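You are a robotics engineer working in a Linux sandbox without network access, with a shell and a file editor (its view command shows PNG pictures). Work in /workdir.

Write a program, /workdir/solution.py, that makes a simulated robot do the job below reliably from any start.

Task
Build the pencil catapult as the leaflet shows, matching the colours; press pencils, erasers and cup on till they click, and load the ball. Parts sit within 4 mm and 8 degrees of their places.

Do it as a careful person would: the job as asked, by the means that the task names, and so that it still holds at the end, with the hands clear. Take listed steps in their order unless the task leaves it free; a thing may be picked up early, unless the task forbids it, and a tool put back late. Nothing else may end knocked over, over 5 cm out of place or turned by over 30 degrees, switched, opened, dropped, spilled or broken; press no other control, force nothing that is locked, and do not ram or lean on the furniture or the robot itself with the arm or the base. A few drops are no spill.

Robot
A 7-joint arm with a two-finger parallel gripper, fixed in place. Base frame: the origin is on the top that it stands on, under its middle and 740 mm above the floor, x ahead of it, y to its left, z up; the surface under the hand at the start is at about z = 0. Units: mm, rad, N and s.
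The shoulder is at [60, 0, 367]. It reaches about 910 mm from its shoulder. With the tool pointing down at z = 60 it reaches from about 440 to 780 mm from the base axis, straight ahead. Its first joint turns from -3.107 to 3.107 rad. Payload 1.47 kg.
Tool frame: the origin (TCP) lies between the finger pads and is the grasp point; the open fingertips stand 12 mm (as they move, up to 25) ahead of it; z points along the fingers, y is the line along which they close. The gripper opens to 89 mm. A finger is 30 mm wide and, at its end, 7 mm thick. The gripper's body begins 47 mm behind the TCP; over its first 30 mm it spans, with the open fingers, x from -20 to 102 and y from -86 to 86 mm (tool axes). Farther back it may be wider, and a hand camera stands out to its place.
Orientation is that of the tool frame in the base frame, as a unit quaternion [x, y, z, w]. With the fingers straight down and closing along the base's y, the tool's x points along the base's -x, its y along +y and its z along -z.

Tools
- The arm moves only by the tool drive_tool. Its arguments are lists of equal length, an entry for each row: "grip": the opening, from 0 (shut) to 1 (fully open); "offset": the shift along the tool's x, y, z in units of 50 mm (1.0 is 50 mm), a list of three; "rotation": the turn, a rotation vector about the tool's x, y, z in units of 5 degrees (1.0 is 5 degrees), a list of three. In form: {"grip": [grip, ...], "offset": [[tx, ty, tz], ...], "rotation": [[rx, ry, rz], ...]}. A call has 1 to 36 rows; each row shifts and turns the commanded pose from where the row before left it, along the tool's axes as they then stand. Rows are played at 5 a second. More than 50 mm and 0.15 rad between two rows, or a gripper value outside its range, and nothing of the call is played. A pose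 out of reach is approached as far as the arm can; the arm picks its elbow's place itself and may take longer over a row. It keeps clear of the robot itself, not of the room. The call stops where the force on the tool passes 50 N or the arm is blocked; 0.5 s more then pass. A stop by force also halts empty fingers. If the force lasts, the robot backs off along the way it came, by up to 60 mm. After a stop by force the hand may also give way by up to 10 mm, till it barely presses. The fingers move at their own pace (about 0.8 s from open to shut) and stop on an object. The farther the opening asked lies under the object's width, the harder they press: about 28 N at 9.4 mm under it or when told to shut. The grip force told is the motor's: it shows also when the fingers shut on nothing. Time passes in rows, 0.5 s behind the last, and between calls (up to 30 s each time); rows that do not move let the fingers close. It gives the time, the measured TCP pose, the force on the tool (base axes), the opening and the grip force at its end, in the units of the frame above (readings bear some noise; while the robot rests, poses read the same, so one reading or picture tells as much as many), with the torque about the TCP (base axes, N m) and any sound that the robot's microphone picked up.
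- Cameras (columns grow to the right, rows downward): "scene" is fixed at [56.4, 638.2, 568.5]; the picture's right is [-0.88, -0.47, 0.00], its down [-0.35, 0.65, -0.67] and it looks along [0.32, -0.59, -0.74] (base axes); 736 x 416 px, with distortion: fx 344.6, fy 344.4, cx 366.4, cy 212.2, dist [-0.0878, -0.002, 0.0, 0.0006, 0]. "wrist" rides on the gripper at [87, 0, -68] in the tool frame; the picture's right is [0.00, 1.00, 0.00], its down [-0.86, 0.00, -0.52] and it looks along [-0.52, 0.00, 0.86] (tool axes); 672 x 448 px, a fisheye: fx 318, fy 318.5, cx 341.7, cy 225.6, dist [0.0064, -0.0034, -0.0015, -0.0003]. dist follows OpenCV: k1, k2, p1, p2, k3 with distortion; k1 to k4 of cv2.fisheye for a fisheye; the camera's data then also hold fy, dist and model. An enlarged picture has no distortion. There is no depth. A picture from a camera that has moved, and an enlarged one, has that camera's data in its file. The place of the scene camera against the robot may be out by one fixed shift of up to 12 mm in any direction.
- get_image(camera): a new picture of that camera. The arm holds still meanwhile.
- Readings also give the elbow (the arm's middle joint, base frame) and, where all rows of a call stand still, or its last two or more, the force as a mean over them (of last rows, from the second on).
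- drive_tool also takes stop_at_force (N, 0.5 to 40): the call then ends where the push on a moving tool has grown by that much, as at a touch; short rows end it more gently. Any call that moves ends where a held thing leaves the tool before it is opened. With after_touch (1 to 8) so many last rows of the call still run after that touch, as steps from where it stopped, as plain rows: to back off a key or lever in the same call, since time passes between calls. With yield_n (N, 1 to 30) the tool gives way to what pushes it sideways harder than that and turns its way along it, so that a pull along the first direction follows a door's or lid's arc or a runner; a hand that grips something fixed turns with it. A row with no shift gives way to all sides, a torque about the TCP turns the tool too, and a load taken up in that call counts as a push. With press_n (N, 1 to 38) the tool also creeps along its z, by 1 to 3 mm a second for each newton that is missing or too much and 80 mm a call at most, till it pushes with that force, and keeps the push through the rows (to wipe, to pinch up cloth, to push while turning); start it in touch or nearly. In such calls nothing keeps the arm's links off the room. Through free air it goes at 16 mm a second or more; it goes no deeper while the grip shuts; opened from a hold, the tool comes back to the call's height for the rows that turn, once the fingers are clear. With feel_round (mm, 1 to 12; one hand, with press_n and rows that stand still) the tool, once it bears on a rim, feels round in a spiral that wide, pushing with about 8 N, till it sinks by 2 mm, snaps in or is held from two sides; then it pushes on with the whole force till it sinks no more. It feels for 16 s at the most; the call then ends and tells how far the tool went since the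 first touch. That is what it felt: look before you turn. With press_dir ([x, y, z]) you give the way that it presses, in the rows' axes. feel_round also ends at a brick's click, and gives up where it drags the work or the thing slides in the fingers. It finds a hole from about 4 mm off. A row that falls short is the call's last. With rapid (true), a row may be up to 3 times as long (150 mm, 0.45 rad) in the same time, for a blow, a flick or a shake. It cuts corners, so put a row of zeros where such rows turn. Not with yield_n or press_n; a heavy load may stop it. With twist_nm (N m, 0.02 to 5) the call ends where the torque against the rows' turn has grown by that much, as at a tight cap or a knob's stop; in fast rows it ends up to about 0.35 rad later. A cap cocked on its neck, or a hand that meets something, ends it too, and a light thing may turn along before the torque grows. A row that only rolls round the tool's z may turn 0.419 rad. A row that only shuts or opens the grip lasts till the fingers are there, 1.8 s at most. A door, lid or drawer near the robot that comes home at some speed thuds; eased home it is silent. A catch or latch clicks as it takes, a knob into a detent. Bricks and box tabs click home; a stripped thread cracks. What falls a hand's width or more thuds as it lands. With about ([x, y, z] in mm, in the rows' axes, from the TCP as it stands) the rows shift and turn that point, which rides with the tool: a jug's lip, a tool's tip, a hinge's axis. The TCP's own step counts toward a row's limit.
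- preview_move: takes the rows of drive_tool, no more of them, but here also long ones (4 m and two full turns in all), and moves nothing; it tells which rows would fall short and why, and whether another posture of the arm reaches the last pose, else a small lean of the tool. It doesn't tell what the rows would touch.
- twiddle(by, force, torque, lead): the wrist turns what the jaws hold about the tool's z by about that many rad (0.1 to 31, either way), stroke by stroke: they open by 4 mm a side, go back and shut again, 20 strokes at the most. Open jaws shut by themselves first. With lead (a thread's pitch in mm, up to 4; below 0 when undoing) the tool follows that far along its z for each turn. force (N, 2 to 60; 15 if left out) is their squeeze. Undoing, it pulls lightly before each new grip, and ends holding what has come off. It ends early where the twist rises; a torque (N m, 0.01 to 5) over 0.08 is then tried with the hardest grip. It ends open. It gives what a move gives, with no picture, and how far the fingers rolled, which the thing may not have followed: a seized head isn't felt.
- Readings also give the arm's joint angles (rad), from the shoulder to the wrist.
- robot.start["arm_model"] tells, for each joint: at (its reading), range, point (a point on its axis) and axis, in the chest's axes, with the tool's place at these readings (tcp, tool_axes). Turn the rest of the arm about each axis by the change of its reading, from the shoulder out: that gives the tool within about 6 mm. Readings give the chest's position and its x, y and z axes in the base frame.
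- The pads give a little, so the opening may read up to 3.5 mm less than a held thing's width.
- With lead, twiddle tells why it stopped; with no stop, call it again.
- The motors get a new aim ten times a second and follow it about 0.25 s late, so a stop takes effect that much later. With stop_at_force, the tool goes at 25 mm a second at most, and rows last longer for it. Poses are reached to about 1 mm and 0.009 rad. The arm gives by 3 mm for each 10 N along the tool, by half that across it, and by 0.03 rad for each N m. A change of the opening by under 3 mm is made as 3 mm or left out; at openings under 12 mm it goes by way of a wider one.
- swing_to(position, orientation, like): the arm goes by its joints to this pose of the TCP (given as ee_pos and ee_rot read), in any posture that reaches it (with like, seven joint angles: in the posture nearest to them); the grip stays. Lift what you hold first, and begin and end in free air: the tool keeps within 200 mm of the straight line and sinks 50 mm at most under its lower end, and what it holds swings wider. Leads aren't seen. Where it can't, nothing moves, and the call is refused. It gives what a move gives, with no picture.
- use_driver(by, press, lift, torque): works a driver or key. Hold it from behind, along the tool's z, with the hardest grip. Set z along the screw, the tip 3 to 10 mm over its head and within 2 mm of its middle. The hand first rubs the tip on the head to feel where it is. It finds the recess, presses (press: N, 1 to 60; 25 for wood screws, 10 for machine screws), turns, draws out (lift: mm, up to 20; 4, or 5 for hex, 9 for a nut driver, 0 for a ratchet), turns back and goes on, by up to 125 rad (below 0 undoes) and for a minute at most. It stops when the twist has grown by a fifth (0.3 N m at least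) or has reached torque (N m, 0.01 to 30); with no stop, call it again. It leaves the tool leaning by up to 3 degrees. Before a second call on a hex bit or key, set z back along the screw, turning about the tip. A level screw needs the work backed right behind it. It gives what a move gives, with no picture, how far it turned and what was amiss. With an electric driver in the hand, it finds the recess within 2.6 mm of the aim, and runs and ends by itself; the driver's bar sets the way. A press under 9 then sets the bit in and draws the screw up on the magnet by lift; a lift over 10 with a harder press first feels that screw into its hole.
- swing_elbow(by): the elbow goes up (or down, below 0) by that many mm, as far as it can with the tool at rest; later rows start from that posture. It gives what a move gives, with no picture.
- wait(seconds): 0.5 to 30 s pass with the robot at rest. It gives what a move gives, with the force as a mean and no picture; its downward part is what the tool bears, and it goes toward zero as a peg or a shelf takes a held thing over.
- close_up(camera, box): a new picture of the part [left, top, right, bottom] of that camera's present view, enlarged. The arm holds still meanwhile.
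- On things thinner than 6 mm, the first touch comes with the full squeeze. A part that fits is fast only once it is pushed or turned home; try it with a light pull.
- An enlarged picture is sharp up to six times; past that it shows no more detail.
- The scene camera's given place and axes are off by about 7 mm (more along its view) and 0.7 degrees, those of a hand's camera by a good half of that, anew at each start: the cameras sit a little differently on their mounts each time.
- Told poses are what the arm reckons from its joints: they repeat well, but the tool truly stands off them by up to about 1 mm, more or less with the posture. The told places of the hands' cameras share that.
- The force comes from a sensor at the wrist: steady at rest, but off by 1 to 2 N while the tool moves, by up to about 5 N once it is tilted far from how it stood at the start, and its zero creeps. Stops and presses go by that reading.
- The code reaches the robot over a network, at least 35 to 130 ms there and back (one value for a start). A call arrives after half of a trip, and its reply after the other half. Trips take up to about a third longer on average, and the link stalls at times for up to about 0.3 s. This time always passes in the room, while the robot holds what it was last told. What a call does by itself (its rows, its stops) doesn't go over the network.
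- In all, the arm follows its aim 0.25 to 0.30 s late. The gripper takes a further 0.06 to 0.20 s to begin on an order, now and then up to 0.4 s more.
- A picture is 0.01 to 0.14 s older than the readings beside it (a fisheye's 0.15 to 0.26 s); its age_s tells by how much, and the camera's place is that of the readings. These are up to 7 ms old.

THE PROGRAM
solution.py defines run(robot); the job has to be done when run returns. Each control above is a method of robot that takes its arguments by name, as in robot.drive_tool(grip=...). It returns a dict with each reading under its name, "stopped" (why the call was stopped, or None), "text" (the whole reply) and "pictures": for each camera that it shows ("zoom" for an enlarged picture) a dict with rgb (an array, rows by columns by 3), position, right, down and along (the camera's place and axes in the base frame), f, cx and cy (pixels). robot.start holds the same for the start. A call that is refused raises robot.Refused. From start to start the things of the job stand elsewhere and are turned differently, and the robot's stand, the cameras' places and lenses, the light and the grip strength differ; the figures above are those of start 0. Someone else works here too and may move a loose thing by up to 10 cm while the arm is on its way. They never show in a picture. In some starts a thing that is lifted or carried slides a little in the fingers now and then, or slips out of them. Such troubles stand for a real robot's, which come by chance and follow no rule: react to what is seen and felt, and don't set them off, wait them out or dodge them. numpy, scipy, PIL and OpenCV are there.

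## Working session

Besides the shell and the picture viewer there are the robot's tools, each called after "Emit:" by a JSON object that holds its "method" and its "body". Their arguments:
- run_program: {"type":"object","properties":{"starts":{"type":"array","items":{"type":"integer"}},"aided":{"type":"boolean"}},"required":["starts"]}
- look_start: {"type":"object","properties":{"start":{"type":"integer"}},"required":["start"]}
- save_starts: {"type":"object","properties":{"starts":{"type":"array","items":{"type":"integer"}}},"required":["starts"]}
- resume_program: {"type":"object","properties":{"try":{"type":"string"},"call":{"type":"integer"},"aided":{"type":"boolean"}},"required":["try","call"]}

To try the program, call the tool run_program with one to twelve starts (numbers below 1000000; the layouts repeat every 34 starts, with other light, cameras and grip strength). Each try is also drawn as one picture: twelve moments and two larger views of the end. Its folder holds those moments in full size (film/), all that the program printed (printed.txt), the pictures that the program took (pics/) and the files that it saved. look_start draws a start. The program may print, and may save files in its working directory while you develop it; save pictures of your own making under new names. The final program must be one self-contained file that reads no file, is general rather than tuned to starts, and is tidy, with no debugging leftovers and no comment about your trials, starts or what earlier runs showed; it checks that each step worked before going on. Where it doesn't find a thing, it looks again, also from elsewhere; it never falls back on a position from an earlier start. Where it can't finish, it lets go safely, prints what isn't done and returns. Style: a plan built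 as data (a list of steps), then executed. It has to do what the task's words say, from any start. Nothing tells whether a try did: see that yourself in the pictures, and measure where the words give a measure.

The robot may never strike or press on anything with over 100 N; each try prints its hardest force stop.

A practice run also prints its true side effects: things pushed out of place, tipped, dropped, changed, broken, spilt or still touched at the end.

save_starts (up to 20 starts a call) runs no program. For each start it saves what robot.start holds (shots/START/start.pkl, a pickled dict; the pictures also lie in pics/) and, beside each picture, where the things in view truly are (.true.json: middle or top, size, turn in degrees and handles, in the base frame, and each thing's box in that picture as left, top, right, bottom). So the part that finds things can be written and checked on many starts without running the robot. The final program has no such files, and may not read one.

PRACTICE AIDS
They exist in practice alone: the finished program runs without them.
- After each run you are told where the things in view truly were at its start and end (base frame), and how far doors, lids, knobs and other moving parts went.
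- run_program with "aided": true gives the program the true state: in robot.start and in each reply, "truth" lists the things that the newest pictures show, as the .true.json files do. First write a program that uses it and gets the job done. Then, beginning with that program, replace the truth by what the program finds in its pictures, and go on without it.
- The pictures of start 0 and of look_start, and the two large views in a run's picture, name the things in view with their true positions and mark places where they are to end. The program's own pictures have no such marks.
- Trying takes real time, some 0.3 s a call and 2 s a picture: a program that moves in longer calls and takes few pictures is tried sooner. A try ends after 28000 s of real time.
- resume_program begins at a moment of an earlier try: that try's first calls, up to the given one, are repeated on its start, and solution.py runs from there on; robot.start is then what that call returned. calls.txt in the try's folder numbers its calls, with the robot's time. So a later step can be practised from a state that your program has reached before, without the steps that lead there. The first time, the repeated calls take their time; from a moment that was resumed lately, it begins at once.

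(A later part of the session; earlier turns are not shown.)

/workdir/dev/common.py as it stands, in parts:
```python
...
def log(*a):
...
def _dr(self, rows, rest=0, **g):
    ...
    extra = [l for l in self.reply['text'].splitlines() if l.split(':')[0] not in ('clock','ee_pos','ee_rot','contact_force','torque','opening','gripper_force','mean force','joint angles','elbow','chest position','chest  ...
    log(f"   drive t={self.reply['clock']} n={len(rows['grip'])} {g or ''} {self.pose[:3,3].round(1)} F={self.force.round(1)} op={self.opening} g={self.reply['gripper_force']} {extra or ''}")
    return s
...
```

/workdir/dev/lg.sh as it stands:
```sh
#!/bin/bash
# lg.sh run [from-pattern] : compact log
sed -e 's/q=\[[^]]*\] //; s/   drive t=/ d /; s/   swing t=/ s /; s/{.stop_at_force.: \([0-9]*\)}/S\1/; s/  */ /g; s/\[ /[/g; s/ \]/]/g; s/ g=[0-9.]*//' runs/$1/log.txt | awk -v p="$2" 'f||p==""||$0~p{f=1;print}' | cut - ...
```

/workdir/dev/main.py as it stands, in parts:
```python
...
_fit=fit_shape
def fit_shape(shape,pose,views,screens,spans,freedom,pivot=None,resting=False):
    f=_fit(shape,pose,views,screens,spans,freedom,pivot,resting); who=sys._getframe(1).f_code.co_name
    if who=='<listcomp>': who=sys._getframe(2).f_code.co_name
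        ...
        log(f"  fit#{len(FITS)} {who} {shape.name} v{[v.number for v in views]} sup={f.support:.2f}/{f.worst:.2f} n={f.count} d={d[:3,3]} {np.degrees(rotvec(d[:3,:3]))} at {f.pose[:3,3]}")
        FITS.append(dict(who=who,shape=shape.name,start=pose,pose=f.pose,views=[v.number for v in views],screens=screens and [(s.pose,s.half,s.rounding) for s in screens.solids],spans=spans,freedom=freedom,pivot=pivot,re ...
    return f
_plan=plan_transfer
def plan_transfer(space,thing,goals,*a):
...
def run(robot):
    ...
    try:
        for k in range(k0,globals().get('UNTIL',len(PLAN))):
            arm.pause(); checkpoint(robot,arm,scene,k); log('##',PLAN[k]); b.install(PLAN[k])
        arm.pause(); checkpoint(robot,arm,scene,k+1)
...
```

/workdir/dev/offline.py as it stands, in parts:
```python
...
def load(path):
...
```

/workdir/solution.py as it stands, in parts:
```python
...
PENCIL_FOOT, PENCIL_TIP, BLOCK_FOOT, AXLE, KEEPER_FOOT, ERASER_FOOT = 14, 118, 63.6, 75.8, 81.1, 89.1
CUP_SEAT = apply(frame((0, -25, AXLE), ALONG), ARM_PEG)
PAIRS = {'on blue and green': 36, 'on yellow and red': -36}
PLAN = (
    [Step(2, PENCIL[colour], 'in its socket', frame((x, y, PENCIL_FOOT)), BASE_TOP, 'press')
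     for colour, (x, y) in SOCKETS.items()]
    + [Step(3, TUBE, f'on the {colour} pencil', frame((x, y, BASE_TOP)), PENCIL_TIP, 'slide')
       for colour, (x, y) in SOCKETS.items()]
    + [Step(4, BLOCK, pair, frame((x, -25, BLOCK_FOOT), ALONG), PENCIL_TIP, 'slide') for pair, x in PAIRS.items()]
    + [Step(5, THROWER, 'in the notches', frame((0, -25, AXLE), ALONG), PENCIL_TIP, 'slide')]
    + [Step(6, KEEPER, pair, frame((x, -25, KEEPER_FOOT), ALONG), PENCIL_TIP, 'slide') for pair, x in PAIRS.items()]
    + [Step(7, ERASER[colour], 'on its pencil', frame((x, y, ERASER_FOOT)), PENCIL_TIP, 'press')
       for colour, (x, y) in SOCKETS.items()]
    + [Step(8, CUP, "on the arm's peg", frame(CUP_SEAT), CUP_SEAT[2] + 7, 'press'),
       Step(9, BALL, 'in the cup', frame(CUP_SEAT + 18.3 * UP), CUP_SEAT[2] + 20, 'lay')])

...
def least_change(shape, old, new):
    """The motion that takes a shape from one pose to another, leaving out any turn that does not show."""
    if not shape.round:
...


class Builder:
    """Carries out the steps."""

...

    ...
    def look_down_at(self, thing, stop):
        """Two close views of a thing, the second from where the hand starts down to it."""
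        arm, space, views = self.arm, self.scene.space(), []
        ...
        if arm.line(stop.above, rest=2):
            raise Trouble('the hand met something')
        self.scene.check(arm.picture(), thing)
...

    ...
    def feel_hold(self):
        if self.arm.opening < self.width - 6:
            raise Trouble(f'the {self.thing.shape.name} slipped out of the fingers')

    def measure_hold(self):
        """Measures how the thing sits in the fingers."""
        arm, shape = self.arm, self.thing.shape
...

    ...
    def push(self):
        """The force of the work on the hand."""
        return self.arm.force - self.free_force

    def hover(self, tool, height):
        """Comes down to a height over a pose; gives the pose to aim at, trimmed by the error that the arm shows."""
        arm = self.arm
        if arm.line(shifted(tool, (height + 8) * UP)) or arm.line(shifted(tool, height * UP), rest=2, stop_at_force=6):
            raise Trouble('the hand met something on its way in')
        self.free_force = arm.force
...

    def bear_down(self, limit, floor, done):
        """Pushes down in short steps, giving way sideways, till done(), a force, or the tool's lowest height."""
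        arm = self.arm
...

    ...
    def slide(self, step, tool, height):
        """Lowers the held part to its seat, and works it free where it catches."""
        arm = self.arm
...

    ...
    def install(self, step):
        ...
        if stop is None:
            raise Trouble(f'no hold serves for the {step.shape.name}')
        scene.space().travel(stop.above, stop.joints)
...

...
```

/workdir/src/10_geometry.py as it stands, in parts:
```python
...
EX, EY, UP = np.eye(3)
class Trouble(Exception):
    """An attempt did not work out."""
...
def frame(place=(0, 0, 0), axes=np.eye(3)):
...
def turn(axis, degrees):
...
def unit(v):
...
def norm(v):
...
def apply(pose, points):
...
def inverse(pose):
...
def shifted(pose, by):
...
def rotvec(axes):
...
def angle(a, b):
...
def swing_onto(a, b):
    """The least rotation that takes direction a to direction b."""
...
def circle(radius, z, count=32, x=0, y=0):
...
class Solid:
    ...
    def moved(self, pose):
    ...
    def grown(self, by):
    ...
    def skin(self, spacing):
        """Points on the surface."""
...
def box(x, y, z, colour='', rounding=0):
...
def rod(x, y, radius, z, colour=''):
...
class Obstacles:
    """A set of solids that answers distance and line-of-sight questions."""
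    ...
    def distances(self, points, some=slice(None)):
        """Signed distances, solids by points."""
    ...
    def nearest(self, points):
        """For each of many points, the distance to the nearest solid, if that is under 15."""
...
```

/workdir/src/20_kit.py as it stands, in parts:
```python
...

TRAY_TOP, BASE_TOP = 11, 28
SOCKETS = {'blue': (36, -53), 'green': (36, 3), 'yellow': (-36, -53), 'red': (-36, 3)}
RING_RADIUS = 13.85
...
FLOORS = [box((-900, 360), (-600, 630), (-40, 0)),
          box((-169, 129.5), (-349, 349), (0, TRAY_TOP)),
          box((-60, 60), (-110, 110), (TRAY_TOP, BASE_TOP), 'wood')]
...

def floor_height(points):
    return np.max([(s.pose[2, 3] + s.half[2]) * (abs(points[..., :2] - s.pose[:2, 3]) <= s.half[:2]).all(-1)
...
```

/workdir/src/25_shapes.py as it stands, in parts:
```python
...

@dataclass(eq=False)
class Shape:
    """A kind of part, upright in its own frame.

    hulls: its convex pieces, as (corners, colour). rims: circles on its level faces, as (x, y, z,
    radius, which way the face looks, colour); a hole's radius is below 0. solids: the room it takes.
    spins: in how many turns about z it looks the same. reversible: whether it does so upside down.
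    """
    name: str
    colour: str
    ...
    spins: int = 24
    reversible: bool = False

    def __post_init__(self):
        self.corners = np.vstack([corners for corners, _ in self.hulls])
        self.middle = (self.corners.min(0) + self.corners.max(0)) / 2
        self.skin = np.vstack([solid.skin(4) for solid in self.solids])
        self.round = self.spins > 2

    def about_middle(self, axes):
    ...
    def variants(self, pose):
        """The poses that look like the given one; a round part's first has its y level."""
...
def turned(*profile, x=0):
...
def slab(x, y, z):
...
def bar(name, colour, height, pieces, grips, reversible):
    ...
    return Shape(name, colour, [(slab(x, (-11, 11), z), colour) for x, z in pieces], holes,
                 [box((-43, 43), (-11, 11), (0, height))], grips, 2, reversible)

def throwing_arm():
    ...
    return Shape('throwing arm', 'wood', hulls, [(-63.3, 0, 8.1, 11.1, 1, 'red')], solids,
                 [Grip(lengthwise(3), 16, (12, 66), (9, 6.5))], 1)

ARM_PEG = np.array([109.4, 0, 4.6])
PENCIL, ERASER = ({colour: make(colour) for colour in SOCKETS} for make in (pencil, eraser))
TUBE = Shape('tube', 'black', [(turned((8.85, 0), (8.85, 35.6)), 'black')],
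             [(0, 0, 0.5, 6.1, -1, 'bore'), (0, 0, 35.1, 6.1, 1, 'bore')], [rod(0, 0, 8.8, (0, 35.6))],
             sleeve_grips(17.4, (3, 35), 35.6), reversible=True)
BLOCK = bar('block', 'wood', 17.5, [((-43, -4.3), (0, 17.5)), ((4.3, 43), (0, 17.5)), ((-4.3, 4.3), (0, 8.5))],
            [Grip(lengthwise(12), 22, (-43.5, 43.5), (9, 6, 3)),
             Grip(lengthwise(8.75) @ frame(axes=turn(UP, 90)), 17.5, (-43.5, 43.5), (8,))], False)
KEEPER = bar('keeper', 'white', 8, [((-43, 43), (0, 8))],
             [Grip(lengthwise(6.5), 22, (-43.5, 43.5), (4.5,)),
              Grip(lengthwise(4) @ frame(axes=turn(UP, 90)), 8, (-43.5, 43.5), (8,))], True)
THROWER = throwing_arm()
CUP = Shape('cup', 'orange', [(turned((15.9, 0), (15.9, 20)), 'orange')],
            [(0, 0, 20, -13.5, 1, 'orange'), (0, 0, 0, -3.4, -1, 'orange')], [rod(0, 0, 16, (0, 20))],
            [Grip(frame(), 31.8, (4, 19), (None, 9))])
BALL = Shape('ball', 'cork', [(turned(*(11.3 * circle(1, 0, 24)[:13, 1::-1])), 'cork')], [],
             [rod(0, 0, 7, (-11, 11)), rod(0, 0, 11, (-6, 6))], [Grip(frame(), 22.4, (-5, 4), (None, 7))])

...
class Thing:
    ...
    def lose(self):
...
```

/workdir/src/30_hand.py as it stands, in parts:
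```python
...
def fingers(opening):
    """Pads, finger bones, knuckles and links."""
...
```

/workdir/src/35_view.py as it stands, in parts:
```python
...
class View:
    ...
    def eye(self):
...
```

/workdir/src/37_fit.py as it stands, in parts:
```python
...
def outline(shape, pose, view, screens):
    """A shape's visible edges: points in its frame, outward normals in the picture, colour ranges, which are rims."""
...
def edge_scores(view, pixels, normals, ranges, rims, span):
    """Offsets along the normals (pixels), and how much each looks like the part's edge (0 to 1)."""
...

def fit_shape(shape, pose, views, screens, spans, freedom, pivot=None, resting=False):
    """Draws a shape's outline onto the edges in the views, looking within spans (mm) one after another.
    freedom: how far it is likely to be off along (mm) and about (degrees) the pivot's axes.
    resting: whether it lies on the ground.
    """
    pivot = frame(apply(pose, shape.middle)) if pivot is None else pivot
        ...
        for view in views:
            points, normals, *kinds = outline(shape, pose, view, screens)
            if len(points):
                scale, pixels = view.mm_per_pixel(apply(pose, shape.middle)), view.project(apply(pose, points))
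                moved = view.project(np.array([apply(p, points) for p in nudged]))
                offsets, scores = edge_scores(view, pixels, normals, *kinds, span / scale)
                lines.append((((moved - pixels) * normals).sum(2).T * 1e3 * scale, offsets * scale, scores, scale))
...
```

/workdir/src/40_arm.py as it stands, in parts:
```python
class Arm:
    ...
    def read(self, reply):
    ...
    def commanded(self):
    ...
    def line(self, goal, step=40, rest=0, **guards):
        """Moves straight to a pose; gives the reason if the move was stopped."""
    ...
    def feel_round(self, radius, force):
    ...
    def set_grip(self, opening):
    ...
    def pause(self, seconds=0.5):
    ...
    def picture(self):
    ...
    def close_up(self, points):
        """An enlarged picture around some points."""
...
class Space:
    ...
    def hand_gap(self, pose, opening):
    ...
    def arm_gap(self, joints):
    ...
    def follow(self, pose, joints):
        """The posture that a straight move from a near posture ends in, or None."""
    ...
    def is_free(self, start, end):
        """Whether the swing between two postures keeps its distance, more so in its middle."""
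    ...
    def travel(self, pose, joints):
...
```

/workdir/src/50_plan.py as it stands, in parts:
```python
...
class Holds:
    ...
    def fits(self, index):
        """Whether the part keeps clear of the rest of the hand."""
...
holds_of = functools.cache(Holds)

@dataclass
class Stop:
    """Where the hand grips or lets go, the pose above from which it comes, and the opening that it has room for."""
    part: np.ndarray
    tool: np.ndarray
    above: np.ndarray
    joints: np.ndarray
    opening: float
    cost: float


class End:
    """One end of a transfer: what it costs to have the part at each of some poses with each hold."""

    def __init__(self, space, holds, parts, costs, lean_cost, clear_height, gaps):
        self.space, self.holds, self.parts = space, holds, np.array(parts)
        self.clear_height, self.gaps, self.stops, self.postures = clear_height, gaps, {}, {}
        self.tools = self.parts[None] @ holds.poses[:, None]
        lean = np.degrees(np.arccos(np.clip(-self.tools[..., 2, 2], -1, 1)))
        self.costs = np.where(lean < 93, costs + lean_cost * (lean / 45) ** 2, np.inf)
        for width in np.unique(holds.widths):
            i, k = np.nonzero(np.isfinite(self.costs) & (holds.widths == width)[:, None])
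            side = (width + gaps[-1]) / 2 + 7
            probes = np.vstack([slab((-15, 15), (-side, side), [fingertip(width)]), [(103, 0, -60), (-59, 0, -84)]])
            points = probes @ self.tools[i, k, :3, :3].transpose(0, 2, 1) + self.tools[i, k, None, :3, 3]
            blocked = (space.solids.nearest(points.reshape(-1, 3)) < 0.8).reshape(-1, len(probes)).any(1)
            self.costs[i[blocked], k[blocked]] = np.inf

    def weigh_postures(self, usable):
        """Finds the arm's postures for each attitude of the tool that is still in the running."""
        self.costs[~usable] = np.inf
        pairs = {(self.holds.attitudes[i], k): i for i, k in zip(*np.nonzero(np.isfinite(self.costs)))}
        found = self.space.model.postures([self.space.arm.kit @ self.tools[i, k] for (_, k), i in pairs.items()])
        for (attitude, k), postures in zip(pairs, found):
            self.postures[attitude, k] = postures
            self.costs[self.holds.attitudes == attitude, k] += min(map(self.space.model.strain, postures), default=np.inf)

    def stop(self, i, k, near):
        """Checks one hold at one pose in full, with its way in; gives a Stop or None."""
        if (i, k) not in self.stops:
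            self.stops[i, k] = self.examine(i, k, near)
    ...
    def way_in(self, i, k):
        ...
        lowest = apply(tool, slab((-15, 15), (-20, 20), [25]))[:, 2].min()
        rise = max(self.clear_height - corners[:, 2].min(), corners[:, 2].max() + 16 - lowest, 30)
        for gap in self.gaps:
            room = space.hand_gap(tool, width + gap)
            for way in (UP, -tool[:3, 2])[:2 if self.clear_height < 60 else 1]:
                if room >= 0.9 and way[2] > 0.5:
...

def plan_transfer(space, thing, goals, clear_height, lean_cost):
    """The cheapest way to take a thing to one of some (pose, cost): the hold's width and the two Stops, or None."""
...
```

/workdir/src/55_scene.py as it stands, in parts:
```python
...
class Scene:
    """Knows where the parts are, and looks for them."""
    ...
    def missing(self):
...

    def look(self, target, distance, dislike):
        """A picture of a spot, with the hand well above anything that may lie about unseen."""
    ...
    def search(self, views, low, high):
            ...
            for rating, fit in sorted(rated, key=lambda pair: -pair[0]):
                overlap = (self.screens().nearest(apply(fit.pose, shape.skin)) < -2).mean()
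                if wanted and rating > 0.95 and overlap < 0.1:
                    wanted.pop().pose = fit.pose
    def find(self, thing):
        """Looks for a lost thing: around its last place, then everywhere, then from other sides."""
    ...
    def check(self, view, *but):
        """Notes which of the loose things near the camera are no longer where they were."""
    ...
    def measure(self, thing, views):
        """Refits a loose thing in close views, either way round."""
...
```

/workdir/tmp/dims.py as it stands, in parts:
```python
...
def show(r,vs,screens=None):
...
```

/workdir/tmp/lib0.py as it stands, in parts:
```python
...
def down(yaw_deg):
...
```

View /workdir/tmp/m.png

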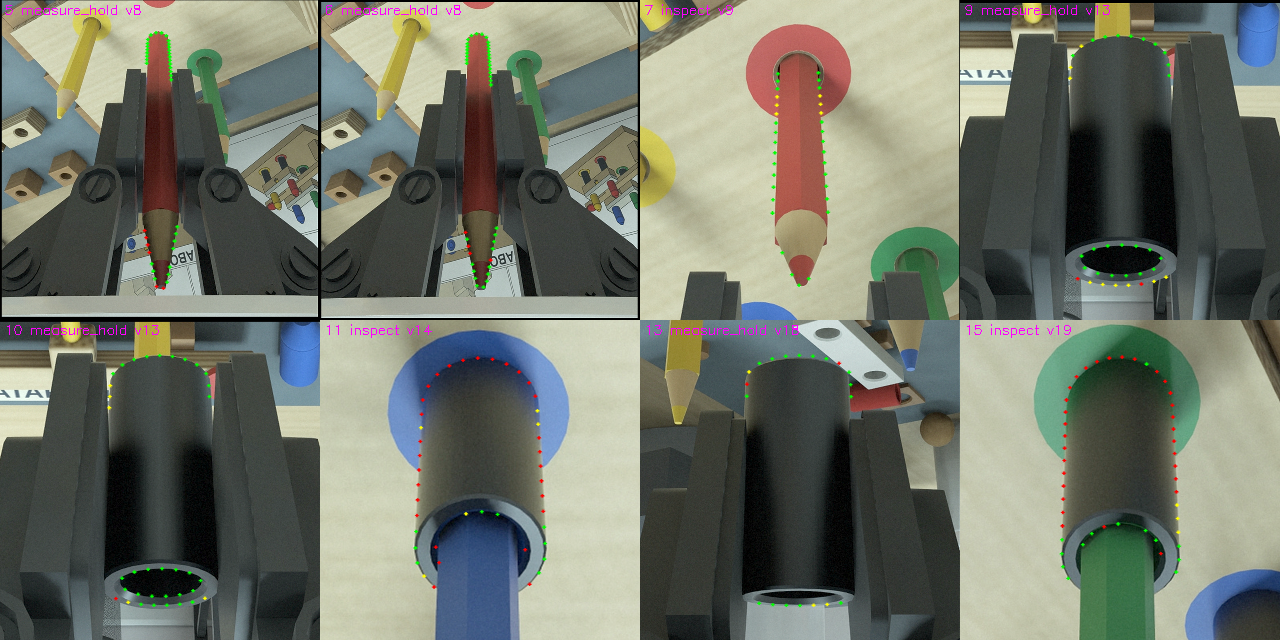

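```bash
cd /workdir && python3 - <<'E'
p='/workdir/src/55_scene.py'; s=open(p).read()
s=s.replace("""                overlap = (self.screens().nearest(apply(fit.pose, shape.skin)) < -2).mean()
                if wanted and rating > 0.95 and overlap < 0.1:""","""                overlap = (self.screens().nearest(apply(fit.pose, shape.core)) < -1).mean()
                if wanted and rating > 0.95 and overlap < 0.1:""")
s=s.replace('''    def look(self, target, distance, dislike):''','''    def free_spots(self, thing):
        """Level places with room for a thing and the hand, within easy reach and well apart."""
        spots = slab(np.arange(-260, 120, 15), np.arange(-380, 440, 15), [0])
        spots[:, 2] = floor_height(spots)
        around = circle(np.ptp(thing.shape.corners, axis=0).max() / 2 + 8, 0, 12)
        spots = spots[(floor_height(spots[:, None] + around) == spots[:, 2:]).all(1) & (spots[:, 2] < BASE_TOP)]
        solids = Obstacles(self.screens(thing).solids[len(FLOORS):])
        room = np.minimum(solids.distances(spots + 6 * UP).min(0), solids.distances(spots + 70 * UP).min(0) - 40)
        merit = np.minimum(room, 75) - abs(norm(apply(self.arm.kit, spots)[:, :2]) - 530) / 8
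        chosen = []
        for k in np.argsort(-merit):
            if room[k] > 25 and len(chosen) < 2 and all(norm(spots[k] - other) > 110 for other in chosen):
                chosen.append(spots[k])
        return chosen

    def look(self, target, distance, dislike):''')
open(p,'w').write(s)

p='/workdir/src/25_shapes.py'; s=open(p).read()
s=s.replace("""        self.round = self.spins > 2
""","""        self.core = np.vstack([solid.grown(-2).skin(4) for solid in self.solids])
        self.round = self.spins > 2
""")
open(p,'w').write(s)

p='/workdir/src/37_fit.py'; s=open(p).read()
s=s.replace("""def fit_shape(shape, pose, views, screens, spans, freedom, pivot=None, resting=False):""","""def fit_shape(shape, pose, views, screens, spans, freedom, pivot=None, resting=False, tinted=False):""")
s=s.replace("""    resting: whether it lies on the ground.
""","""    resting: whether it lies on the ground. tinted: whether it may mirror the colours of the work.
""")
s=s.replace("""            points, normals, *kinds = outline(shape, pose, view, screens)
""","""            points, normals, ranges, rims = outline(shape, pose, view, screens)
            if tinted and shape.colour == 'black':
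                ranges = ranges + [(-0.5, 0.5), (-0.6, 0.7), (0, 0.35)]
""").replace("edge_scores(view, pixels, normals, *kinds, span / scale)","edge_scores(view, pixels, normals, ranges, rims, span / scale)")
open(p,'w').write(s)

p='/workdir/src/50_plan.py'; s=open(p).read()
s=s[:s.index("def plan_transfer")]+'''@dataclass
class Transfer:
    """One pick and place. It is the last one if it takes the thing to its place in the work."""
    thing: Thing
    width: float
    pick: Stop
    place: Stop
    cost: float
    last: bool = False


def plan_transfer(space, thing, goals):
    """The cheapest Transfer of a thing to one of some (pose, cost), or None."""
    shape, holds = thing.shape, holds_of(thing.shape)
    picks = End(space, holds, shape.variants(thing.pose), 0, (15, 8))
    poses, costs = zip(*[(variant, cost) for pose, cost in goals for variant in shape.variants(pose)])
    places = End(space, holds, poses, np.array(costs), (8,))
    usable = np.isfinite(picks.costs.min(1) + places.costs.min(1))
    picks.weigh_postures(usable)
    places.weigh_postures(np.isfinite(picks.costs.min(1)))
    best, least = None, np.inf
    for _ in range(4000):
        totals = holds.costs + picks.costs.min(1) + places.costs.min(1)
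        i = totals.argmin()
        if totals[i] >= least - 0.5:
            break
        if not holds.fits(i):
            picks.costs[i] = np.inf
            continue
        j, k = picks.costs[i].argmin(), places.costs[i].argmin()
        pick = picks.stop(i, j, space.arm.joints)
        place = pick and places.stop(i, k, pick.joints)
        if place and holds.costs[i] + picks.costs[i, j] + places.costs[i, k] < least:
            least = holds.costs[i] + picks.costs[i, j] + places.costs[i, k]
            best = Transfer(thing, holds.widths[i], pick, place, least)
    return best


def rest_poses(shape, spot):
    """The poses in which a shape can be set down on a spot, in groups of one attitude."""
    groups = []
    for tip in (0, 90) if shape.tips else (0,):
        yaws = range(0, 360, 45) if tip or not shape.round else (0,)
        poses = [shape.about_middle(turn(UP, yaw) @ turn(EY, tip)) for yaw in yaws if yaw < 180 or not shape.reversible]
        groups.append([shifted(pose, spot - shape.middle * [1, 1, 0] - apply(pose, shape.corners)[:, 2].min() * UP)
                       for pose in poses])
    return groups[shape in PENCIL.values():]


def plan_regrip(space, thing, goals, spots):
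    """The first of two or three Transfers that take a thing to one of the goals by way of free spots, or None."""
    for _ in range(2):
        rests = []
        for group in (group for spot in spots for group in rest_poses(thing.shape, spot)):
            onward = [(pose, plan_transfer(space, Thing(thing.shape, pose), goals)) for pose in group]
            rests += sorted([(pose, way.cost) for pose, way in onward if way], key=lambda rest: rest[1])[:2]
        goals = rests
        transfer = goals and plan_transfer(space, thing, goals)
        if transfer or not goals:
            return transfer or None
    return None


'''
s=s.replace('''    def __init__(self, space, holds, parts, costs, lean_cost, clear_height, gaps):
        self.space, self.holds, self.parts = space, holds, np.array(parts)
        self.clear_height, self.gaps, self.stops, self.postures = clear_height, gaps, {}, {}''','''    def __init__(self, space, holds, parts, costs, gaps):
        self.space, self.holds, self.parts = space, holds, np.array(parts)
        self.gaps, self.stops, self.postures = gaps, {}, {}''')
s=s.replace("costs + lean_cost * (lean / 45) ** 2","costs + 1.2 * (lean / 45) ** 2")
s=s.replace('''        rise = max(self.clear_height - corners[:, 2].min(), corners[:, 2].max() + 16 - lowest, 30)
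''','''        on_work = over_work(corners)
        rise = max((PENCIL_TIP + 22 if on_work else 58) - corners[:, 2].min(), corners[:, 2].max() + 16 - lowest, 30)
''').replace("[:2 if self.clear_height < 60 else 1]","[:2 - on_work]")
open(p,'w').write(s)

p='/workdir/src/20_kit.py'; s=open(p).read()
s=s.replace("TRAY_TOP, BASE_TOP = 11, 28","TRAY_TOP, BASE_TOP, PENCIL_TIP = 11, 28, 118")
s=s.replace('''def floor_height(points):''','''def over_work(points):
    """Whether any of the points is over the base's sockets or its post."""
    return bool(((abs(points[:, 0]) < 55) & (abs(points[:, 1] - 15) < 90)).any())


def floor_height(points):''')
open(p,'w').write(s)

p='/workdir/src/25_shapes.py'; s=open(p).read()
s=s.replace("""    spins: in how many turns about z it looks the same. reversible: whether it does so upside down.
""","""    spins: in how many turns about z it looks the same. reversible: whether it does so upside down.
    tips: whether it also rests steadily when tipped over about its y.
""").replace("""    reversible: bool = False

    def __post""","""    reversible: bool = False
    tips: bool = True

    def __post""")
s=s.replace("[box((-43, 43), (-11, 11), (0, height))], grips, 2, reversible)","[box((-43, 43), (-11, 11), (0, height))], grips, 2, reversible, tips=height > 12)")
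s=s.replace("(12, 66), (9, 6.5))], 1)","(12, 66), (9, 6.5))], 1, tips=False)")
s=s.replace("(-5, 4), (None, 7))])","(-5, 4), (None, 7))],\n             tips=False)")
s=s.replace('''

@dataclass(eq=False)
class Thing:''','''
RING = {colour: Shape(f'{colour} socket', colour, [(turned((RING_RADIUS, -0.1), (RING_RADIUS, 0)), colour)], [],
                      [rod(0, 0, RING_RADIUS, (-5, 0))], []) for colour in SOCKETS}


@dataclass(eq=False)
class Thing:''')
open(p,'w').write(s)
E
cat > src/60_build.py <<'E'
# ---------------------------------------------------------------------------------------- the plan

@dataclass(eq=False)
class Step:
    """One part of one of the leaflet's steps.

    goal: where the part ends. mouth: the height at which it meets the work. join: how it goes on.
    mate: a shape and its pose in the work, to take aim by.
    """
    number: int
    shape: Shape
    where: str
    goal: np.ndarray
    mouth: float
    join: str
    mate: tuple = None
    thing: Thing = None

    def __str__(self):
        return f'step {self.number}, {self.shape.name} {self.where}'


ALONG = turn(UP, 90)
PENCIL_FOOT, BLOCK_FOOT, AXLE, KEEPER_FOOT, ERASER_FOOT = 14.2, 63.6, 75.8, 81.1, 89.1
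ARM_SEAT = frame((0, -25, AXLE), ALONG)
CUP_SEAT = frame(apply(ARM_SEAT, ARM_PEG))
PAIRS = {'on blue and green': 36, 'on yellow and red': -36}
PLAN = (
    [Step(2, PENCIL[colour], 'in its socket', frame((x, y, PENCIL_FOOT)), BASE_TOP, 'press',
          (RING[colour], frame((x, y, BASE_TOP)))) for colour, (x, y) in SOCKETS.items()]
    + [Step(3, TUBE, f'on the {colour} pencil', frame((x, y, BASE_TOP)), PENCIL_TIP, 'slide')
       for colour, (x, y) in SOCKETS.items()]
    + [Step(4, BLOCK, pair, frame((x, -25, BLOCK_FOOT), ALONG), PENCIL_TIP, 'slide') for pair, x in PAIRS.items()]
    + [Step(5, THROWER, 'in the notches', ARM_SEAT, KEEPER_FOOT, 'slide')]
    + [Step(6, KEEPER, pair, frame((x, -25, KEEPER_FOOT), ALONG), PENCIL_TIP, 'slide') for pair, x in PAIRS.items()]
    + [Step(7, ERASER[colour], 'on its pencil', frame((x, y, ERASER_FOOT)), PENCIL_TIP, 'press')
       for colour, (x, y) in SOCKETS.items()]
    + [Step(8, CUP, "on the arm's peg", CUP_SEAT, CUP_SEAT[2, 3] + 7, 'press', (THROWER, ARM_SEAT)),
       Step(9, BALL, 'in the cup', shifted(CUP_SEAT, 18.3 * UP), CUP_SEAT[2, 3] + 20, 'lay', (CUP, CUP_SEAT))])


# ------------------------------------------------------------------------------------ doing the work

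def least_change(shape, old, new):
    """The motion that takes a shape from one pose to another, leaving out any turn that does not show."""
    if not shape.round:
        return new @ inverse(old)
    axes = np.eye(3) if shape is BALL else swing_onto(old[:3, 2], new[:3, 2])
    return frame(apply(new, shape.middle) - axes @ apply(old, shape.middle), axes)


class Builder:
    """Carries out the steps."""
    ATTEMPTS = 6

    def __init__(self, arm, scene):
        self.arm, self.scene = arm, scene
        self.thing = self.held = self.width = self.free_force = None

    # -- getting a part into the hand

    def choose(self, step):
        """The next Transfer toward a step's goal."""
        scene = self.scene
        loose = [thing for thing in scene.things if thing.shape is step.shape and not thing.fitted]
        for thing in scene.missing():
            if thing in loose or thing.last_place is not None:
                scene.find(thing)
        loose.sort(key=lambda thing: norm(thing.place - step.goal[:3, 3]))
        goals = [(shifted(step.goal, drop * UP), drop / 5) for drop in ((7, 10, 14) if step.join == 'lay' else (0,))]
        for thing in loose:
            transfer = plan_transfer(scene.space(thing), thing, goals)
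            if transfer:
                transfer.last = True
                return transfer
        for thing in loose:
            transfer = plan_regrip(scene.space(thing), thing, goals, scene.free_spots(thing))
            if transfer:
                return transfer
        raise Trouble(f'no hold serves for the {step.shape.name}')

    def look_down_at(self, thing, stop):
        """Two close views of a thing, the second from where the hand starts down to it."""
        arm, space = self.arm, self.scene.space()
        for side, up in ((60, 35), (-60, 35), (40, 15), (-40, 15), (0, 0)):
            aside = shifted(stop.above, side * unit(stop.above[:3, 1] * [1, 1, 0]) + up * UP)
            joints = space.follow(aside, stop.joints)
            if joints is not None and (not side or space.hand_gap(aside, stop.opening) > 8 and space.arm_gap(joints) > 8
                                       and space.is_free(joints, stop.joints)):
                break
        space.travel(aside, joints)
        arm.set_grip(stop.opening)
        first = arm.close_up(apply(thing.pose, thing.shape.corners))
        if arm.line(stop.above, rest=1):
            raise Trouble('the hand met something')
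        self.scene.check(arm.picture(), thing)
        return [first, arm.close_up(apply(thing.pose, thing.shape.corners))]

    def pick_up(self, transfer):
        """Measures a thing and takes it; False if what was seen calls for a new plan."""
        arm, scene, thing, pick, width = self.arm, self.scene, transfer.thing, transfer.pick, transfer.width
        before, lost = thing.pose, len(scene.missing())
        scene.measure(thing, self.look_down_at(thing, pick))
        change = least_change(thing.shape, before, thing.pose)
        tool = change @ pick.tool
        if (len(scene.missing()) > lost or norm(tool[:3, 3] - pick.tool[:3, 3]) > 5 or norm(rotvec(change[:3, :3])) > 0.12
                or scene.space(thing).hand_gap(tool, pick.opening) < 0.2):
            return False
        above = shifted(tool, pick.above[:3, 3] - pick.tool[:3, 3])
        if arm.line(above) or arm.line(tool, stop_at_force=6):
            arm.line(above)
            raise Trouble(f'the fingers met something beside the {thing.shape.name}')
        off = inverse(arm.pose) @ tool
        arm.set_grip(width - 10)
        if not width - 5 < arm.opening < width + 2.5:
            arm.set_grip(pick.opening)
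            arm.line(above)
            raise Trouble(f'the {thing.shape.name} was not gripped')
        self.thing, self.width = thing, width
        self.held = frame(off[:3, 3] * [1, 0, 1]) @ inverse(pick.tool) @ pick.part
        arm.load = apply(self.held, thing.shape.skin)
        thing.lose()
        if arm.line(shifted(tool, unit(above[:3, 3] - tool[:3, 3]) * 22), stop_at_force=20) or arm.line(above):
            raise Trouble(f'the {thing.shape.name} did not come up')
        self.feel_hold()
        return True

    def fetch(self, step):
        """Gets a part into the hand in a hold that serves for the step; gives the Stop at its goal."""
        for _ in range(8):
            transfer = self.choose(step)
            if self.pick_up(transfer):
                if transfer.last:
                    return transfer.place
                self.set_down(transfer.place)
        raise Trouble(f'the {step.shape.name} cannot be brought into a good hold')

    # -- carrying it

    def feel_hold(self):
        if self.arm.opening < self.width - 6:
            raise Trouble(f'the {self.thing.shape.name} slipped out of the fingers')
        self.thing.last_place = apply(self.arm.pose @ self.held, self.thing.shape.middle)

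    def measure_hold(self):
        """Measures how the thing sits in the fingers."""
        arm, shape = self.arm, self.thing.shape
        self.feel_hold()
        pose, screens = arm.pose @ self.held, self.scene.screens()
        view = arm.close_up(apply(pose, shape.corners))
        pivot = arm.pose @ frame((0, 0, 14))
        fit = fit_shape(shape, pose, [view], screens, (2, 1.2, 0.8), (0.6, 0.3, 0.6, 0.5, 1.5, 0.5), pivot, tinted=True)
        loose = fit_shape(shape, pose, [view], screens, (8, 5, 3, 1.5, 0.8), (4, 0.3, 4, 0.5, 10, 0.5), pivot, tinted=True)
        if loose.support > fit.support + 0.12:
            fit = loose
        self.held = inverse(arm.pose) @ fit.pose

    def carry_to(self, stop):
        """Carries the held thing to over a Stop; gives the tool's pose that puts it there."""
        arm, shape = self.arm, self.thing.shape
        self.scene.space().travel(stop.above, stop.joints)
        arm.pause()
        self.measure_hold()
        return least_change(shape, arm.pose @ self.held, stop.part) @ arm.pose

    def sight(self, shape, pose):
        """How far a shape in the work is seen to lie from its pose, sideways."""
        arm, scene = self.arm, self.scene
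        mate = [thing for thing in scene.things if thing.shape is shape]
        start = mate[0].pose if mate else pose
        held = [solid.moved(arm.pose @ self.held) for solid in self.thing.shape.solids]
        spot = apply(arm.pose @ self.held, self.thing.shape.middle) * [1, 1, 0] + pose[2, 3] * UP
        view = arm.close_up(spot + circle(24, 0, 8))
        fit = fit_shape(shape, start, [view], Obstacles(scene.solids(*mate) + held), (3, 1.5, 0.8),
                        (1.5, 1.5, 0.05, 0.05, 0.05, 0.3), frame(spot))
        seen = fit.pose if fit.support > 0.5 and fit.count > 12 else start
        return (apply(seen @ inverse(pose), spot) - spot) * [1, 1, 0] if not shape.round else (seen - pose)[:3, 3] * [1, 1, 0]

    # -- putting it on

    @property
    def push(self):
        """The force of the work on the hand."""
        return self.arm.force - self.free_force

    def hover(self, tool, height):
        """Comes down to a height over a pose; gives the pose to aim at, trimmed by the error that the arm shows."""
        arm = self.arm
        if arm.line(shifted(tool, (height + 10) * UP)) or arm.line(shifted(tool, height * UP), rest=2, stop_at_force=6):
            raise Trouble('the hand met something on its way in')
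        self.free_force = arm.force
        return shifted(tool, np.clip(tool[:3, 3] - arm.pose[:3, 3], -2, 2) * [0.6, 0.6, 0])

    def bear_down(self, limit, floor, done):
        """Pushes down in short steps, giving way sideways, till done(), a force, or the tool's lowest height."""
        arm = self.arm
        for _ in range(16):
            sideways = np.clip(0.3 * self.push, -1.5, 1.5) * [1, 1, 0]
            arm.line(shifted(arm.commanded, sideways - (3.5 if self.push[2] < 8 < limit / 2 else 2.2) * UP), rest=2)
            if done():
                return True
            if self.push[2] > limit or arm.pose[2, 3] < floor:
                break
        return False

    def ease_off(self):
        self.arm.line(self.arm.pose)

    def slide(self, tool, height):
        """Lowers the held part to its seat, and works it free where it catches."""
        arm = self.arm
        aim, seat = self.hover(tool, height), tool[2, 3] + 2.2
        for _ in range(5):
            arm.line(shifted(aim, -1.5 * UP), stop_at_force=4)
            caught = arm.pose[2, 3]
            if caught < seat:
                return
            if not self.bear_down(9, seat, lambda: arm.pose[2, 3] < caught - 2 and self.push[2] < 3):
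                self.ease_off()
                if arm.pose[2, 3] < seat:
                    return
                arm.feel_round(4, 9)
            aim = shifted(aim, (arm.commanded[:3, 3] - aim[:3, 3]) * [1, 1, 0])
        raise Trouble(f'the {self.thing.shape.name} jammed')

    def press(self, tool, height):
        arm, clicks = self.arm, self.arm.clicks
        self.slide(tool, height)
        if arm.clicks == clicks:
            self.bear_down(32, tool[2, 3] - 6, lambda: arm.clicks > clicks)
        self.ease_off()

    def lay(self, tool, _):
        self.hover(tool, 0)

    def let_go(self, stop):
        arm, thing = self.arm, self.thing
        self.feel_hold()
        thing.pose = arm.pose @ self.held
        arm.set_grip(stop.opening)
        self.thing = arm.load = None
        arm.line(shifted(arm.pose, stop.above[:3, 3] - stop.tool[:3, 3]), step=20, rest=1)

    def set_down(self, stop):
        aim = self.hover(self.carry_to(stop), 5)
        if self.arm.line(shifted(aim, -3 * UP), step=2, stop_at_force=3):
            self.ease_off()
        self.let_go(stop)

    def inspect(self, step, goal):
        shape, thing = step.shape, step.thing
        view = self.arm.close_up(apply(goal, shape.corners))
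        fit = fit_shape(shape, goal, [view], self.scene.screens(thing), (6, 3, 1.5, 0.8), (0.8, 0.8, 6, 1, 1, 1), tinted=True)
        thing.pose, thing.fitted = fit.pose, True

    def install(self, step):
        stop = self.fetch(step)
        thing, tool = self.thing, self.carry_to(stop)
        shift = self.sight(*step.mate) if step.mate else np.zeros(3)
        bottom = apply(stop.part, step.shape.corners)[:, 2].min()
        getattr(self, step.join)(shifted(tool, shift), step.mouth + 3 - bottom)
        self.let_go(stop)
        step.thing = thing
        self.inspect(step, shifted(step.goal, shift))

    def recover(self):
        """Gets the hand free and empty after a failed attempt."""
        arm = self.arm
        if self.thing is not None and arm.opening < self.width - 6:
            self.thing = arm.load = None
        if self.thing is not None:
            raise Trouble('still holding')

    def carry_out(self, step):
        for _ in range(self.ATTEMPTS):
            try:
                return self.install(step)
            except Trouble as trouble:
                last = trouble
                self.recover()
        raise last


E
python3 - <<'E'
p='/workdir/dev/main.py'; s=open(p).read()
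s=s.replace("def fit_shape(shape,pose,views,screens,spans,freedom,pivot=None,resting=False):\n    f=_fit(shape,pose,views,screens,spans,freedom,pivot,resting)","def fit_shape(shape,pose,views,screens,spans,freedom,pivot=None,resting=False,**kw):\n    f=_fit(shape,pose,views,screens,spans,freedom,pivot,resting,**kw)")
s=s.replace("resting=resting))","resting=resting,kw=kw))")
a=s.index("_plan=plan_transfer"); b=s.index("_tinit=")
s=s[:a]+'''_choose=Builder.choose
def _ch(self,step):
    t=time.time(); p=_choose(self,step); th=p.thing; h=inverse(p.pick.tool)@p.pick.part
    log(f"  plan {'' if p.last else 'REGRIP to '+str(apply(p.place.part,th.shape.middle).round())+str(p.place.part[:3,2])} {th.shape.name} at {th.place.round()} axis {th.pose[:3,2]} c={p.cost:.1f} op={p.pick.opening} pick z{p.pick.tool[:3,2]} place z{p.place.tool[:3,2]} x{p.place.tool[:3,0]} held {h[:3,3].round()} {time.time()-t:.1f}s")
    return p
Builder.choose=_ch
_search=Scene.search
def _se(self,views,*a):
    m=self.missing(); t=time.time(); _search(self,views,*a)
    log(f'  search v{[v.number for v in views]} {time.time()-t:.1f}s', [(x.shape.name, None if x.pose is None else x.place.round().tolist()) for x in m] if len(m)<10 else '')
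Scene.search=_se
'''+s[b:]
s=s.replace("b.install(PLAN[k])","b.carry_out(PLAN[k])")
open(p,'w').write(s)
p='/workdir/dev/common.py'; s=open(p).read()
s=s.replace("{extra or ''}","{[e[:24] if e.startswith('stopped in row') and 'as was asked' in e else e for e in extra] or ''}")
open(p,'w').write(s)
E
cat > dev/plantest.py <<'E'
exec(open('/workdir/dev/offline.py').read())
import time
def test(run,only=None):
    arm,views,d=load(run); arm.told=d['views'][-1]['tool']; scene=Scene(arm); b=Builder(arm,scene)
    for t,p in zip(scene.things,d['things']): t.pose=p if p is None else frame(p[:3,3]) if t.shape is BALL else p@t.shape.about_middle(turn(EX,180)) if p[2,2]<-0.9 else p
    scene.things=[t for t in scene.things if t.pose is not None]
    out=[]
    for step in PLAN:
        loose=[t for t in scene.things if t.shape is step.shape and not t.fitted]
        if not loose: out.append(f'{step.shape.name} MISSING'); continue
        thing=min(loose,key=lambda t: norm(t.place-step.goal[:3,3]))
        for _ in range(4 if only is None or step.number in only else 0):
            t=time.time()
            try: p=b.choose(step)
            except Trouble:
                out.append(f"\n   **{step.shape.name} NONE at {thing.place.round()} base {apply(arm.kit,thing.place).round()} axis {thing.pose[:3,2].round(2)} {time.time()-t:.1f}s\n"); break
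            thing=p.thing; dt=time.time()-t
            out.append(f"{'' if p.last else 'RE:'}{step.shape.name[:1]}{step.shape.name.split()[-1][:2]} {angle(p.pick.tool[:3,2],-UP):.0f}/{angle(p.place.tool[:3,2],-UP):.0f} c{p.cost:.0f}"+(f' {dt:.0f}s' if dt>3 else '')); arm.joints=p.place.joints; thing.pose=p.place.part
            if p.last: break
        thing.pose,thing.fitted=step.goal,True
    print(run.split('/')[-1],'|'.join(out),flush=True)
if __name__=='__main__':
    for r in sys.argv[1:]: test(r)
E
python3 dev/plantest.py runs/011_start0; ./mk.sh 13 013_start1 6
```

```text
011_start0 bpe 15/15 c1|gpe 1/0 c0|ype 0/0 c1|rpe 1/0 c0|ttu 15/15 c2|ttu 31/30 c3|ttu 26/30 c3|ttu 28/30 c2|bbl 1/0 c0|bbl 0/0 c0|tar 15/15 c1|kke 0/0 c2|kke 2/0 c1|ber 30/60 c5|RE:ger 15/0 c9 16s|ger 60/30 c5|yer 15/75 c5|RE:rer 30/0 c8 14s|rer 15/75 c5|ccu 30/30 c2|bba 15/15 c3
== checkpoint 6 call 211 t=278.3
```

```bash
cd /workdir && grep -n "278\.3" runs/013_start1/calls.txt; head -3 runs/013_start1/calls.txt
```

```text
211:211 278.3 s wait
1 1.8 s swing_to
2 2.9 s wait
3 3.0 s get_image
```

Emit:
{"method": "resume_program", "body": {"try": "013_start1", "call": 211}}

```text
start 1: the program ran to its end; ended at 430 s after 113 calls; force stops 0; side effects: none; picture: runs/014_start1/film.png
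truly, at the start (base frame, mm): black spacer tube middle [268.0, 711.0, 29.0], turned -116.0 degrees; black spacer tube middle [324.0, 80.0, 29.0], turned 150.0 degrees; black spacer tube middle [373.0, 60.0, 29.0], turned -113.0 degrees; black spacer tube middle [290.0, 755.0, 18.0], turned -36.0 degrees; notched bearing block middle [384.0, 345.0, 20.0], turned 103.0 degrees; white keeper bar middle [233.0, 600.0, 24.0], turned -90.0 degrees; notched bearing block middle [308.0, 190.0, 20.0], turned -90.0 degrees; white keeper bar middle [233.0, 190.0, 24.0], turned -90.0 degrees; throwing arm middle [166.0, 400.0, 30.0], turned -90.0 degrees; cork ball middle [229.0, 52.0, 22.0], turned -170.0 degrees; red jumbo pencil middle [378.0, 575.0, 63.0], turned -90.0 degrees; red cap eraser middle [210.0, 120.0, 19.0], turned 172.0 degrees; yellow jumbo pencil middle [378.0, 215.0, 63.0], turned -90.0 degrees; yellow cap eraser middle [66.0, 676.0, 8.0], turned 179.0 degrees; green jumbo pencil middle [378.0, 155.0, 63.0], turned -90.0 degrees; green cap eraser middle [116.0, 586.0, 19.0], turned 168.0 degrees
truly, at the end (base frame, mm): black spacer tube middle [319.0, 398.0, 47.0], turned 97.0 degrees; black spacer tube middle [247.0, 341.0, 47.0], turned -93.0 degrees; black spacer tube middle [247.0, 398.0, 47.0], turned -142.0 degrees; notched bearing block middle [384.0, 345.0, 20.0], turned 103.0 degrees; white keeper bar middle [233.0, 600.0, 24.0], turned -90.0 degrees; notched bearing block middle [319.0, 371.0, 74.0], turned -90.0 degrees; white keeper bar middle [233.0, 190.0, 24.0], turned -90.0 degrees; throwing arm middle [166.0, 400.0, 30.0], turned -90.0 degrees; cork ball middle [229.0, 52.0, 22.0], turned -170.0 degrees; red jumbo pencil middle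 [246.0, 398.0, 66.0], turned -120.0 degrees; red cap eraser middle [210.0, 120.0, 19.0], turned 172.0 degrees; yellow jumbo pencil middle [246.0, 342.0, 66.0], turned -165.0 degrees; yellow cap eraser middle [66.0, 676.0, 8.0], turned 179.0 degrees; green jumbo pencil middle [318.0, 398.0, 66.0], turned -14.0 degrees; green cap eraser middle [116.0, 586.0, 19.0], turned 168.0 degrees; blue jumbo pencil middle [318.0, 342.0, 66.0], turned 44.0 degrees
ine 1815, in _ch
    t=time.time(); p=_choose(self,step); th=p.thing; h=inverse(p.pick.tool)@p.pick.part
                     ~~~~~~~^^^^^^^^^^^
  File "solution.py", line 1557, in choose
    raise Trouble(f'no hold serves for the {step.shape.name}')
<run_path>.Trouble: no hold serves for the block
```

```bash
cd /workdir && dev/lg.sh 014_start1 | grep -v "^ [ds] " | head -50; dev/lg.sh 014_start1 "step 4" | head -30
```

```text
== checkpoint 6 call 212 t=279.4
## step 3, tube on the yellow pencil
 plan tube at [41. -315. 29.] axis [-0. 0. 1.] c=2.0 op=32.4 pick z[-0.24 -0.08 -0.97] place z[-0.26 0. -0.97] x[0.97 0. -0.26] held [-4. -0. 39.] 1.9s
 fit#0 measure tube v[0, 2] sup=0.03/0.01 n=122 d=[-0.3 -2.02 0.15] [1.13 -0.03 0.] at [40.36 -316.33 11.16]
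 TROUBLE the tube is not where it was
 search v[3, 4, 5] 1.2s [('tube', None)]
 search v[6, 7, 8, 9, 10, 11, 12, 13] 3.2s [('tube', [7.0, 359.0, 18.0])]
 plan tube at [90. -335. 29.] axis [-0.01 0.01 1.] c=2.3 op=32.4 pick z[-0.06 -0.26 -0.97] place z[-0. -0.26 -0.97] x[0. 0.97 -0.26] held [-4. -0. 39.] 44.5s
 fit#1 measure tube v[14, 16] sup=0.63/0.60 n=121 d=[0.56 0.02 -0.07] [0.39 0.92 -0.] at [90.34 -334.72 11.01]
 fit#2 measure_hold tube v[17] sup=0.98/0.98 n=34 d=[0.2 -0.21 0.76] [0.01 1.08 -0.] at [-35.63 -53.52 139.75]
 fit#3 measure_hold tube v[17] sup=0.98/0.98 n=34 d=[-0.4 -0.21 1.18] [0.01 1.51 -0.] at [-35.62 -54.04 139.41]
 fit#4 inspect tube v[18] sup=0.77/0.77 n=38 d=[-0.05 -0.03 1.5] [-0.05 -0.03 0.] at [-36.04 -53.04 29.5]
== checkpoint 7 call 280 t=370.1
## step 3, tube on the red pencil
 plan tube at [7. 359. 18.] axis [-0.01 0. 1.] c=3.2 op=32.4 pick z[0.23 0.45 -0.86] place z[0.35 -0.35 -0.87] x[0.61 -0.61 0.5] held [-17. -0. 41.] 0.7s
 fit#5 measure tube v[19, 21] sup=0.64/0.50 n=99 d=[1.25 -0.1 0.38] [-2.78 -0.05 -0.03] at [8.92 357.65 0.42]
 fit#6 measure_hold tube v[22] sup=0.70/0.70 n=40 d=[0.5 0.31 0.45] [-0.13 1.13 -0.08] at [-35.25 2.67 139.82]
 fit#7 measure_hold tube v[22] sup=0.72/0.72 n=39 d=[1. 0.29 0.05] [-0.15 1.14 -0.09] at [-35.08 2.5 140.42]
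 fit#8 inspect tube v[23] sup=0.89/0.89 n=25 d=[-0.3 -0.46 1.12] [-0.11 -0.02 0.] at [-36.29 2.51 29.12]
== checkpoint 8 call 301 t=399.8
## step 4, block on blue and green
 plan block at [25. -205. 20.] axis [-0. 0. 1.] c=0.9 op=37.0 pick z[0. -0.26 -0.97] place z[-0. -0.26 -0.97] x[0. 0.97 -0.26] held [3. 0. 31.] 0.1s
 fit#9 measure block v[24, 26] sup=0.89/0.88 n=243 d=[0.46 -0.43 0.04] [0.03 -0.28 0.2] at [25.43 -205.11 11.02]
 fit#10 measure block v[24, 26] sup=0.88/0.87 n=238 d=[0.47 -0.36 0.03] [0.03 -0.21 0.21] at [25.36 -205.05 28.51]
 fit#11 measure_hold block v[27] sup=0.78/0.78 n=79 d=[0.38 -0.23 1.08] [-0.03 -0.33 -0.16] at [35.68 -25.1 139.62]
 fit#12 measure_hold block v[27] sup=0.87/0.87 n=79 d=[-0.36 -0.21 1.89] [0. -0.56 -0.17] at [35.68 -26.1 139.04]
 fit#13 inspect block v[28] sup=0.65/0.65 n=94 d=[0.36 -0.34 -0.9] [-0.7 0.09 0.07] at [36.34 -25.44 62.7]
== checkpoint 9 call 324 t=429.9
## step 4, block on yellow and red
 TROUBLE no hold serves for the block
 TROUBLE no hold serves for the block
 TROUBLE no hold serves for the block
 TROUBLE no hold serves for the block
 TROUBLE no hold serves for the block
 TROUBLE no hold serves for the block
Traceback (most recent call last):
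 File "solution.py", line 1850, in run
 arm.pause(); checkpoint(robot,arm,scene,k); log('##',PLAN[k]); b.carry_out(PLAN[k])
 ~~~~~~~~~~~^^^^^^^^^
 File "solution.py", line 1758, in carry_out
 raise last
 File "solution.py", line 1754, in carry_out
 return self.install(step)
 ~~~~~~~~~~~~^^^^^^
 File "solution.py", line 1734, in install
 stop = self.fetch(step)
 File "solution.py", line 1608, in fetch
 transfer = self.choose(step)
 File "solution.py", line 1815, in _ch
 t=time.time(); p=_choose(self,step); th=p.thing; h=inverse(p.pick.tool)@p.pick.part
## step 4, block on blue and green
 plan block at [25. -205. 20.] axis [-0. 0. 1.] c=0.9 op=37.0 pick z[0. -0.26 -0.97] place z[-0. -0.26 -0.97] x[0. 0.97 -0.26] held [3. 0. 31.] 0.1s
 s 404.3 [84.94 -199.45 183.98] dq=0.05 err=0.3 op=25.2 
 s 405.3 [84.84 -198.55 124.08] dq=0.04 err=0.7 op=25.2 
 d 406.5 n=1 [84.7 -198.6 124.2] F=[-0.2 -0.5 0.1] op=37.2 
 d 407.8 n=3 [24.4 -198.7 88.7] F=[-0.3 -0.4 0.4] op=37.2 
 fit#9 measure block v[24, 26] sup=0.89/0.88 n=243 d=[0.46 -0.43 0.04] [0.03 -0.28 0.2] at [25.43 -205.11 11.02]
 fit#10 measure block v[24, 26] sup=0.88/0.87 n=238 d=[0.47 -0.36 0.03] [0.03 -0.21 0.21] at [25.36 -205.05 28.51]
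 d 408.9 n=1 [25.2 -199.4 88.9] F=[-0.2 -0.3 0.2] op=37.2 
 d 411.4 n=2 S6 [25.4 -199.2 41.9] F=[-0.3 -0.6 0.3] op=37.2 
 d 412.8 n=1 [25.5 -199.2 42.] F=[-0.2 -0.6 0.2] op=22.1 
 d 414.3 n=1 S20 [25. -199.6 64.] F=[-0.3 -0.4 -0.8] op=22.1 
 d 415.1 n=1 [25.4 -199.2 89.4] F=[-0. -0.8 -0.1] op=22.1 
 s 417.5 [36.91 -19.9 230.88] dq=0.04 err=1.0 op=22.1 
 s 419.2 [36.01 -19.1 171.68] dq=0.05 err=0.7 op=22.1 
 fit#11 measure_hold block v[27] sup=0.78/0.78 n=79 d=[0.38 -0.23 1.08] [-0.03 -0.33 -0.16] at [35.68 -25.1 139.62]
 fit#12 measure_hold block v[27] sup=0.87/0.87 n=79 d=[-0.36 -0.21 1.89] [0. -0.56 -0.17] at [35.68 -26.1 139.04]
 d 421.2 n=1 [36.2 -19.3 163.1] F=[-0.5 -1.3 0.2] op=22.1 
 d 422.7 n=3 S6 [35.7 -19.5 153.5] F=[-0. -0.3 0.] op=22.1 
 d 425.9 n=2 S4 [36.6 -18.7 95.8] F=[-0.4 -0.4 1.] op=22.1 ['stopped in row 2: the fo']
 d 427.1 n=1 [36.5 -18.7 95.7] F=[-0.6 -0.4 0.3] op=29.6 
 d 428.7 n=5 [36.6 -19.5 172.5] F=[-0.6 -0.6 0.] op=29.6 
 fit#13 inspect block v[28] sup=0.65/0.65 n=94 d=[0.36 -0.34 -0.9] [-0.7 0.09 0.07] at [36.34 -25.44 62.7]
== checkpoint 9 call 324 t=429.9
## step 4, block on yellow and red
 TROUBLE no hold serves for the block
 TROUBLE no hold serves for the block
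 TROUBLE no hold serves for the block
 TROUBLE no hold serves for the block
 TROUBLE no hold serves for the block
```

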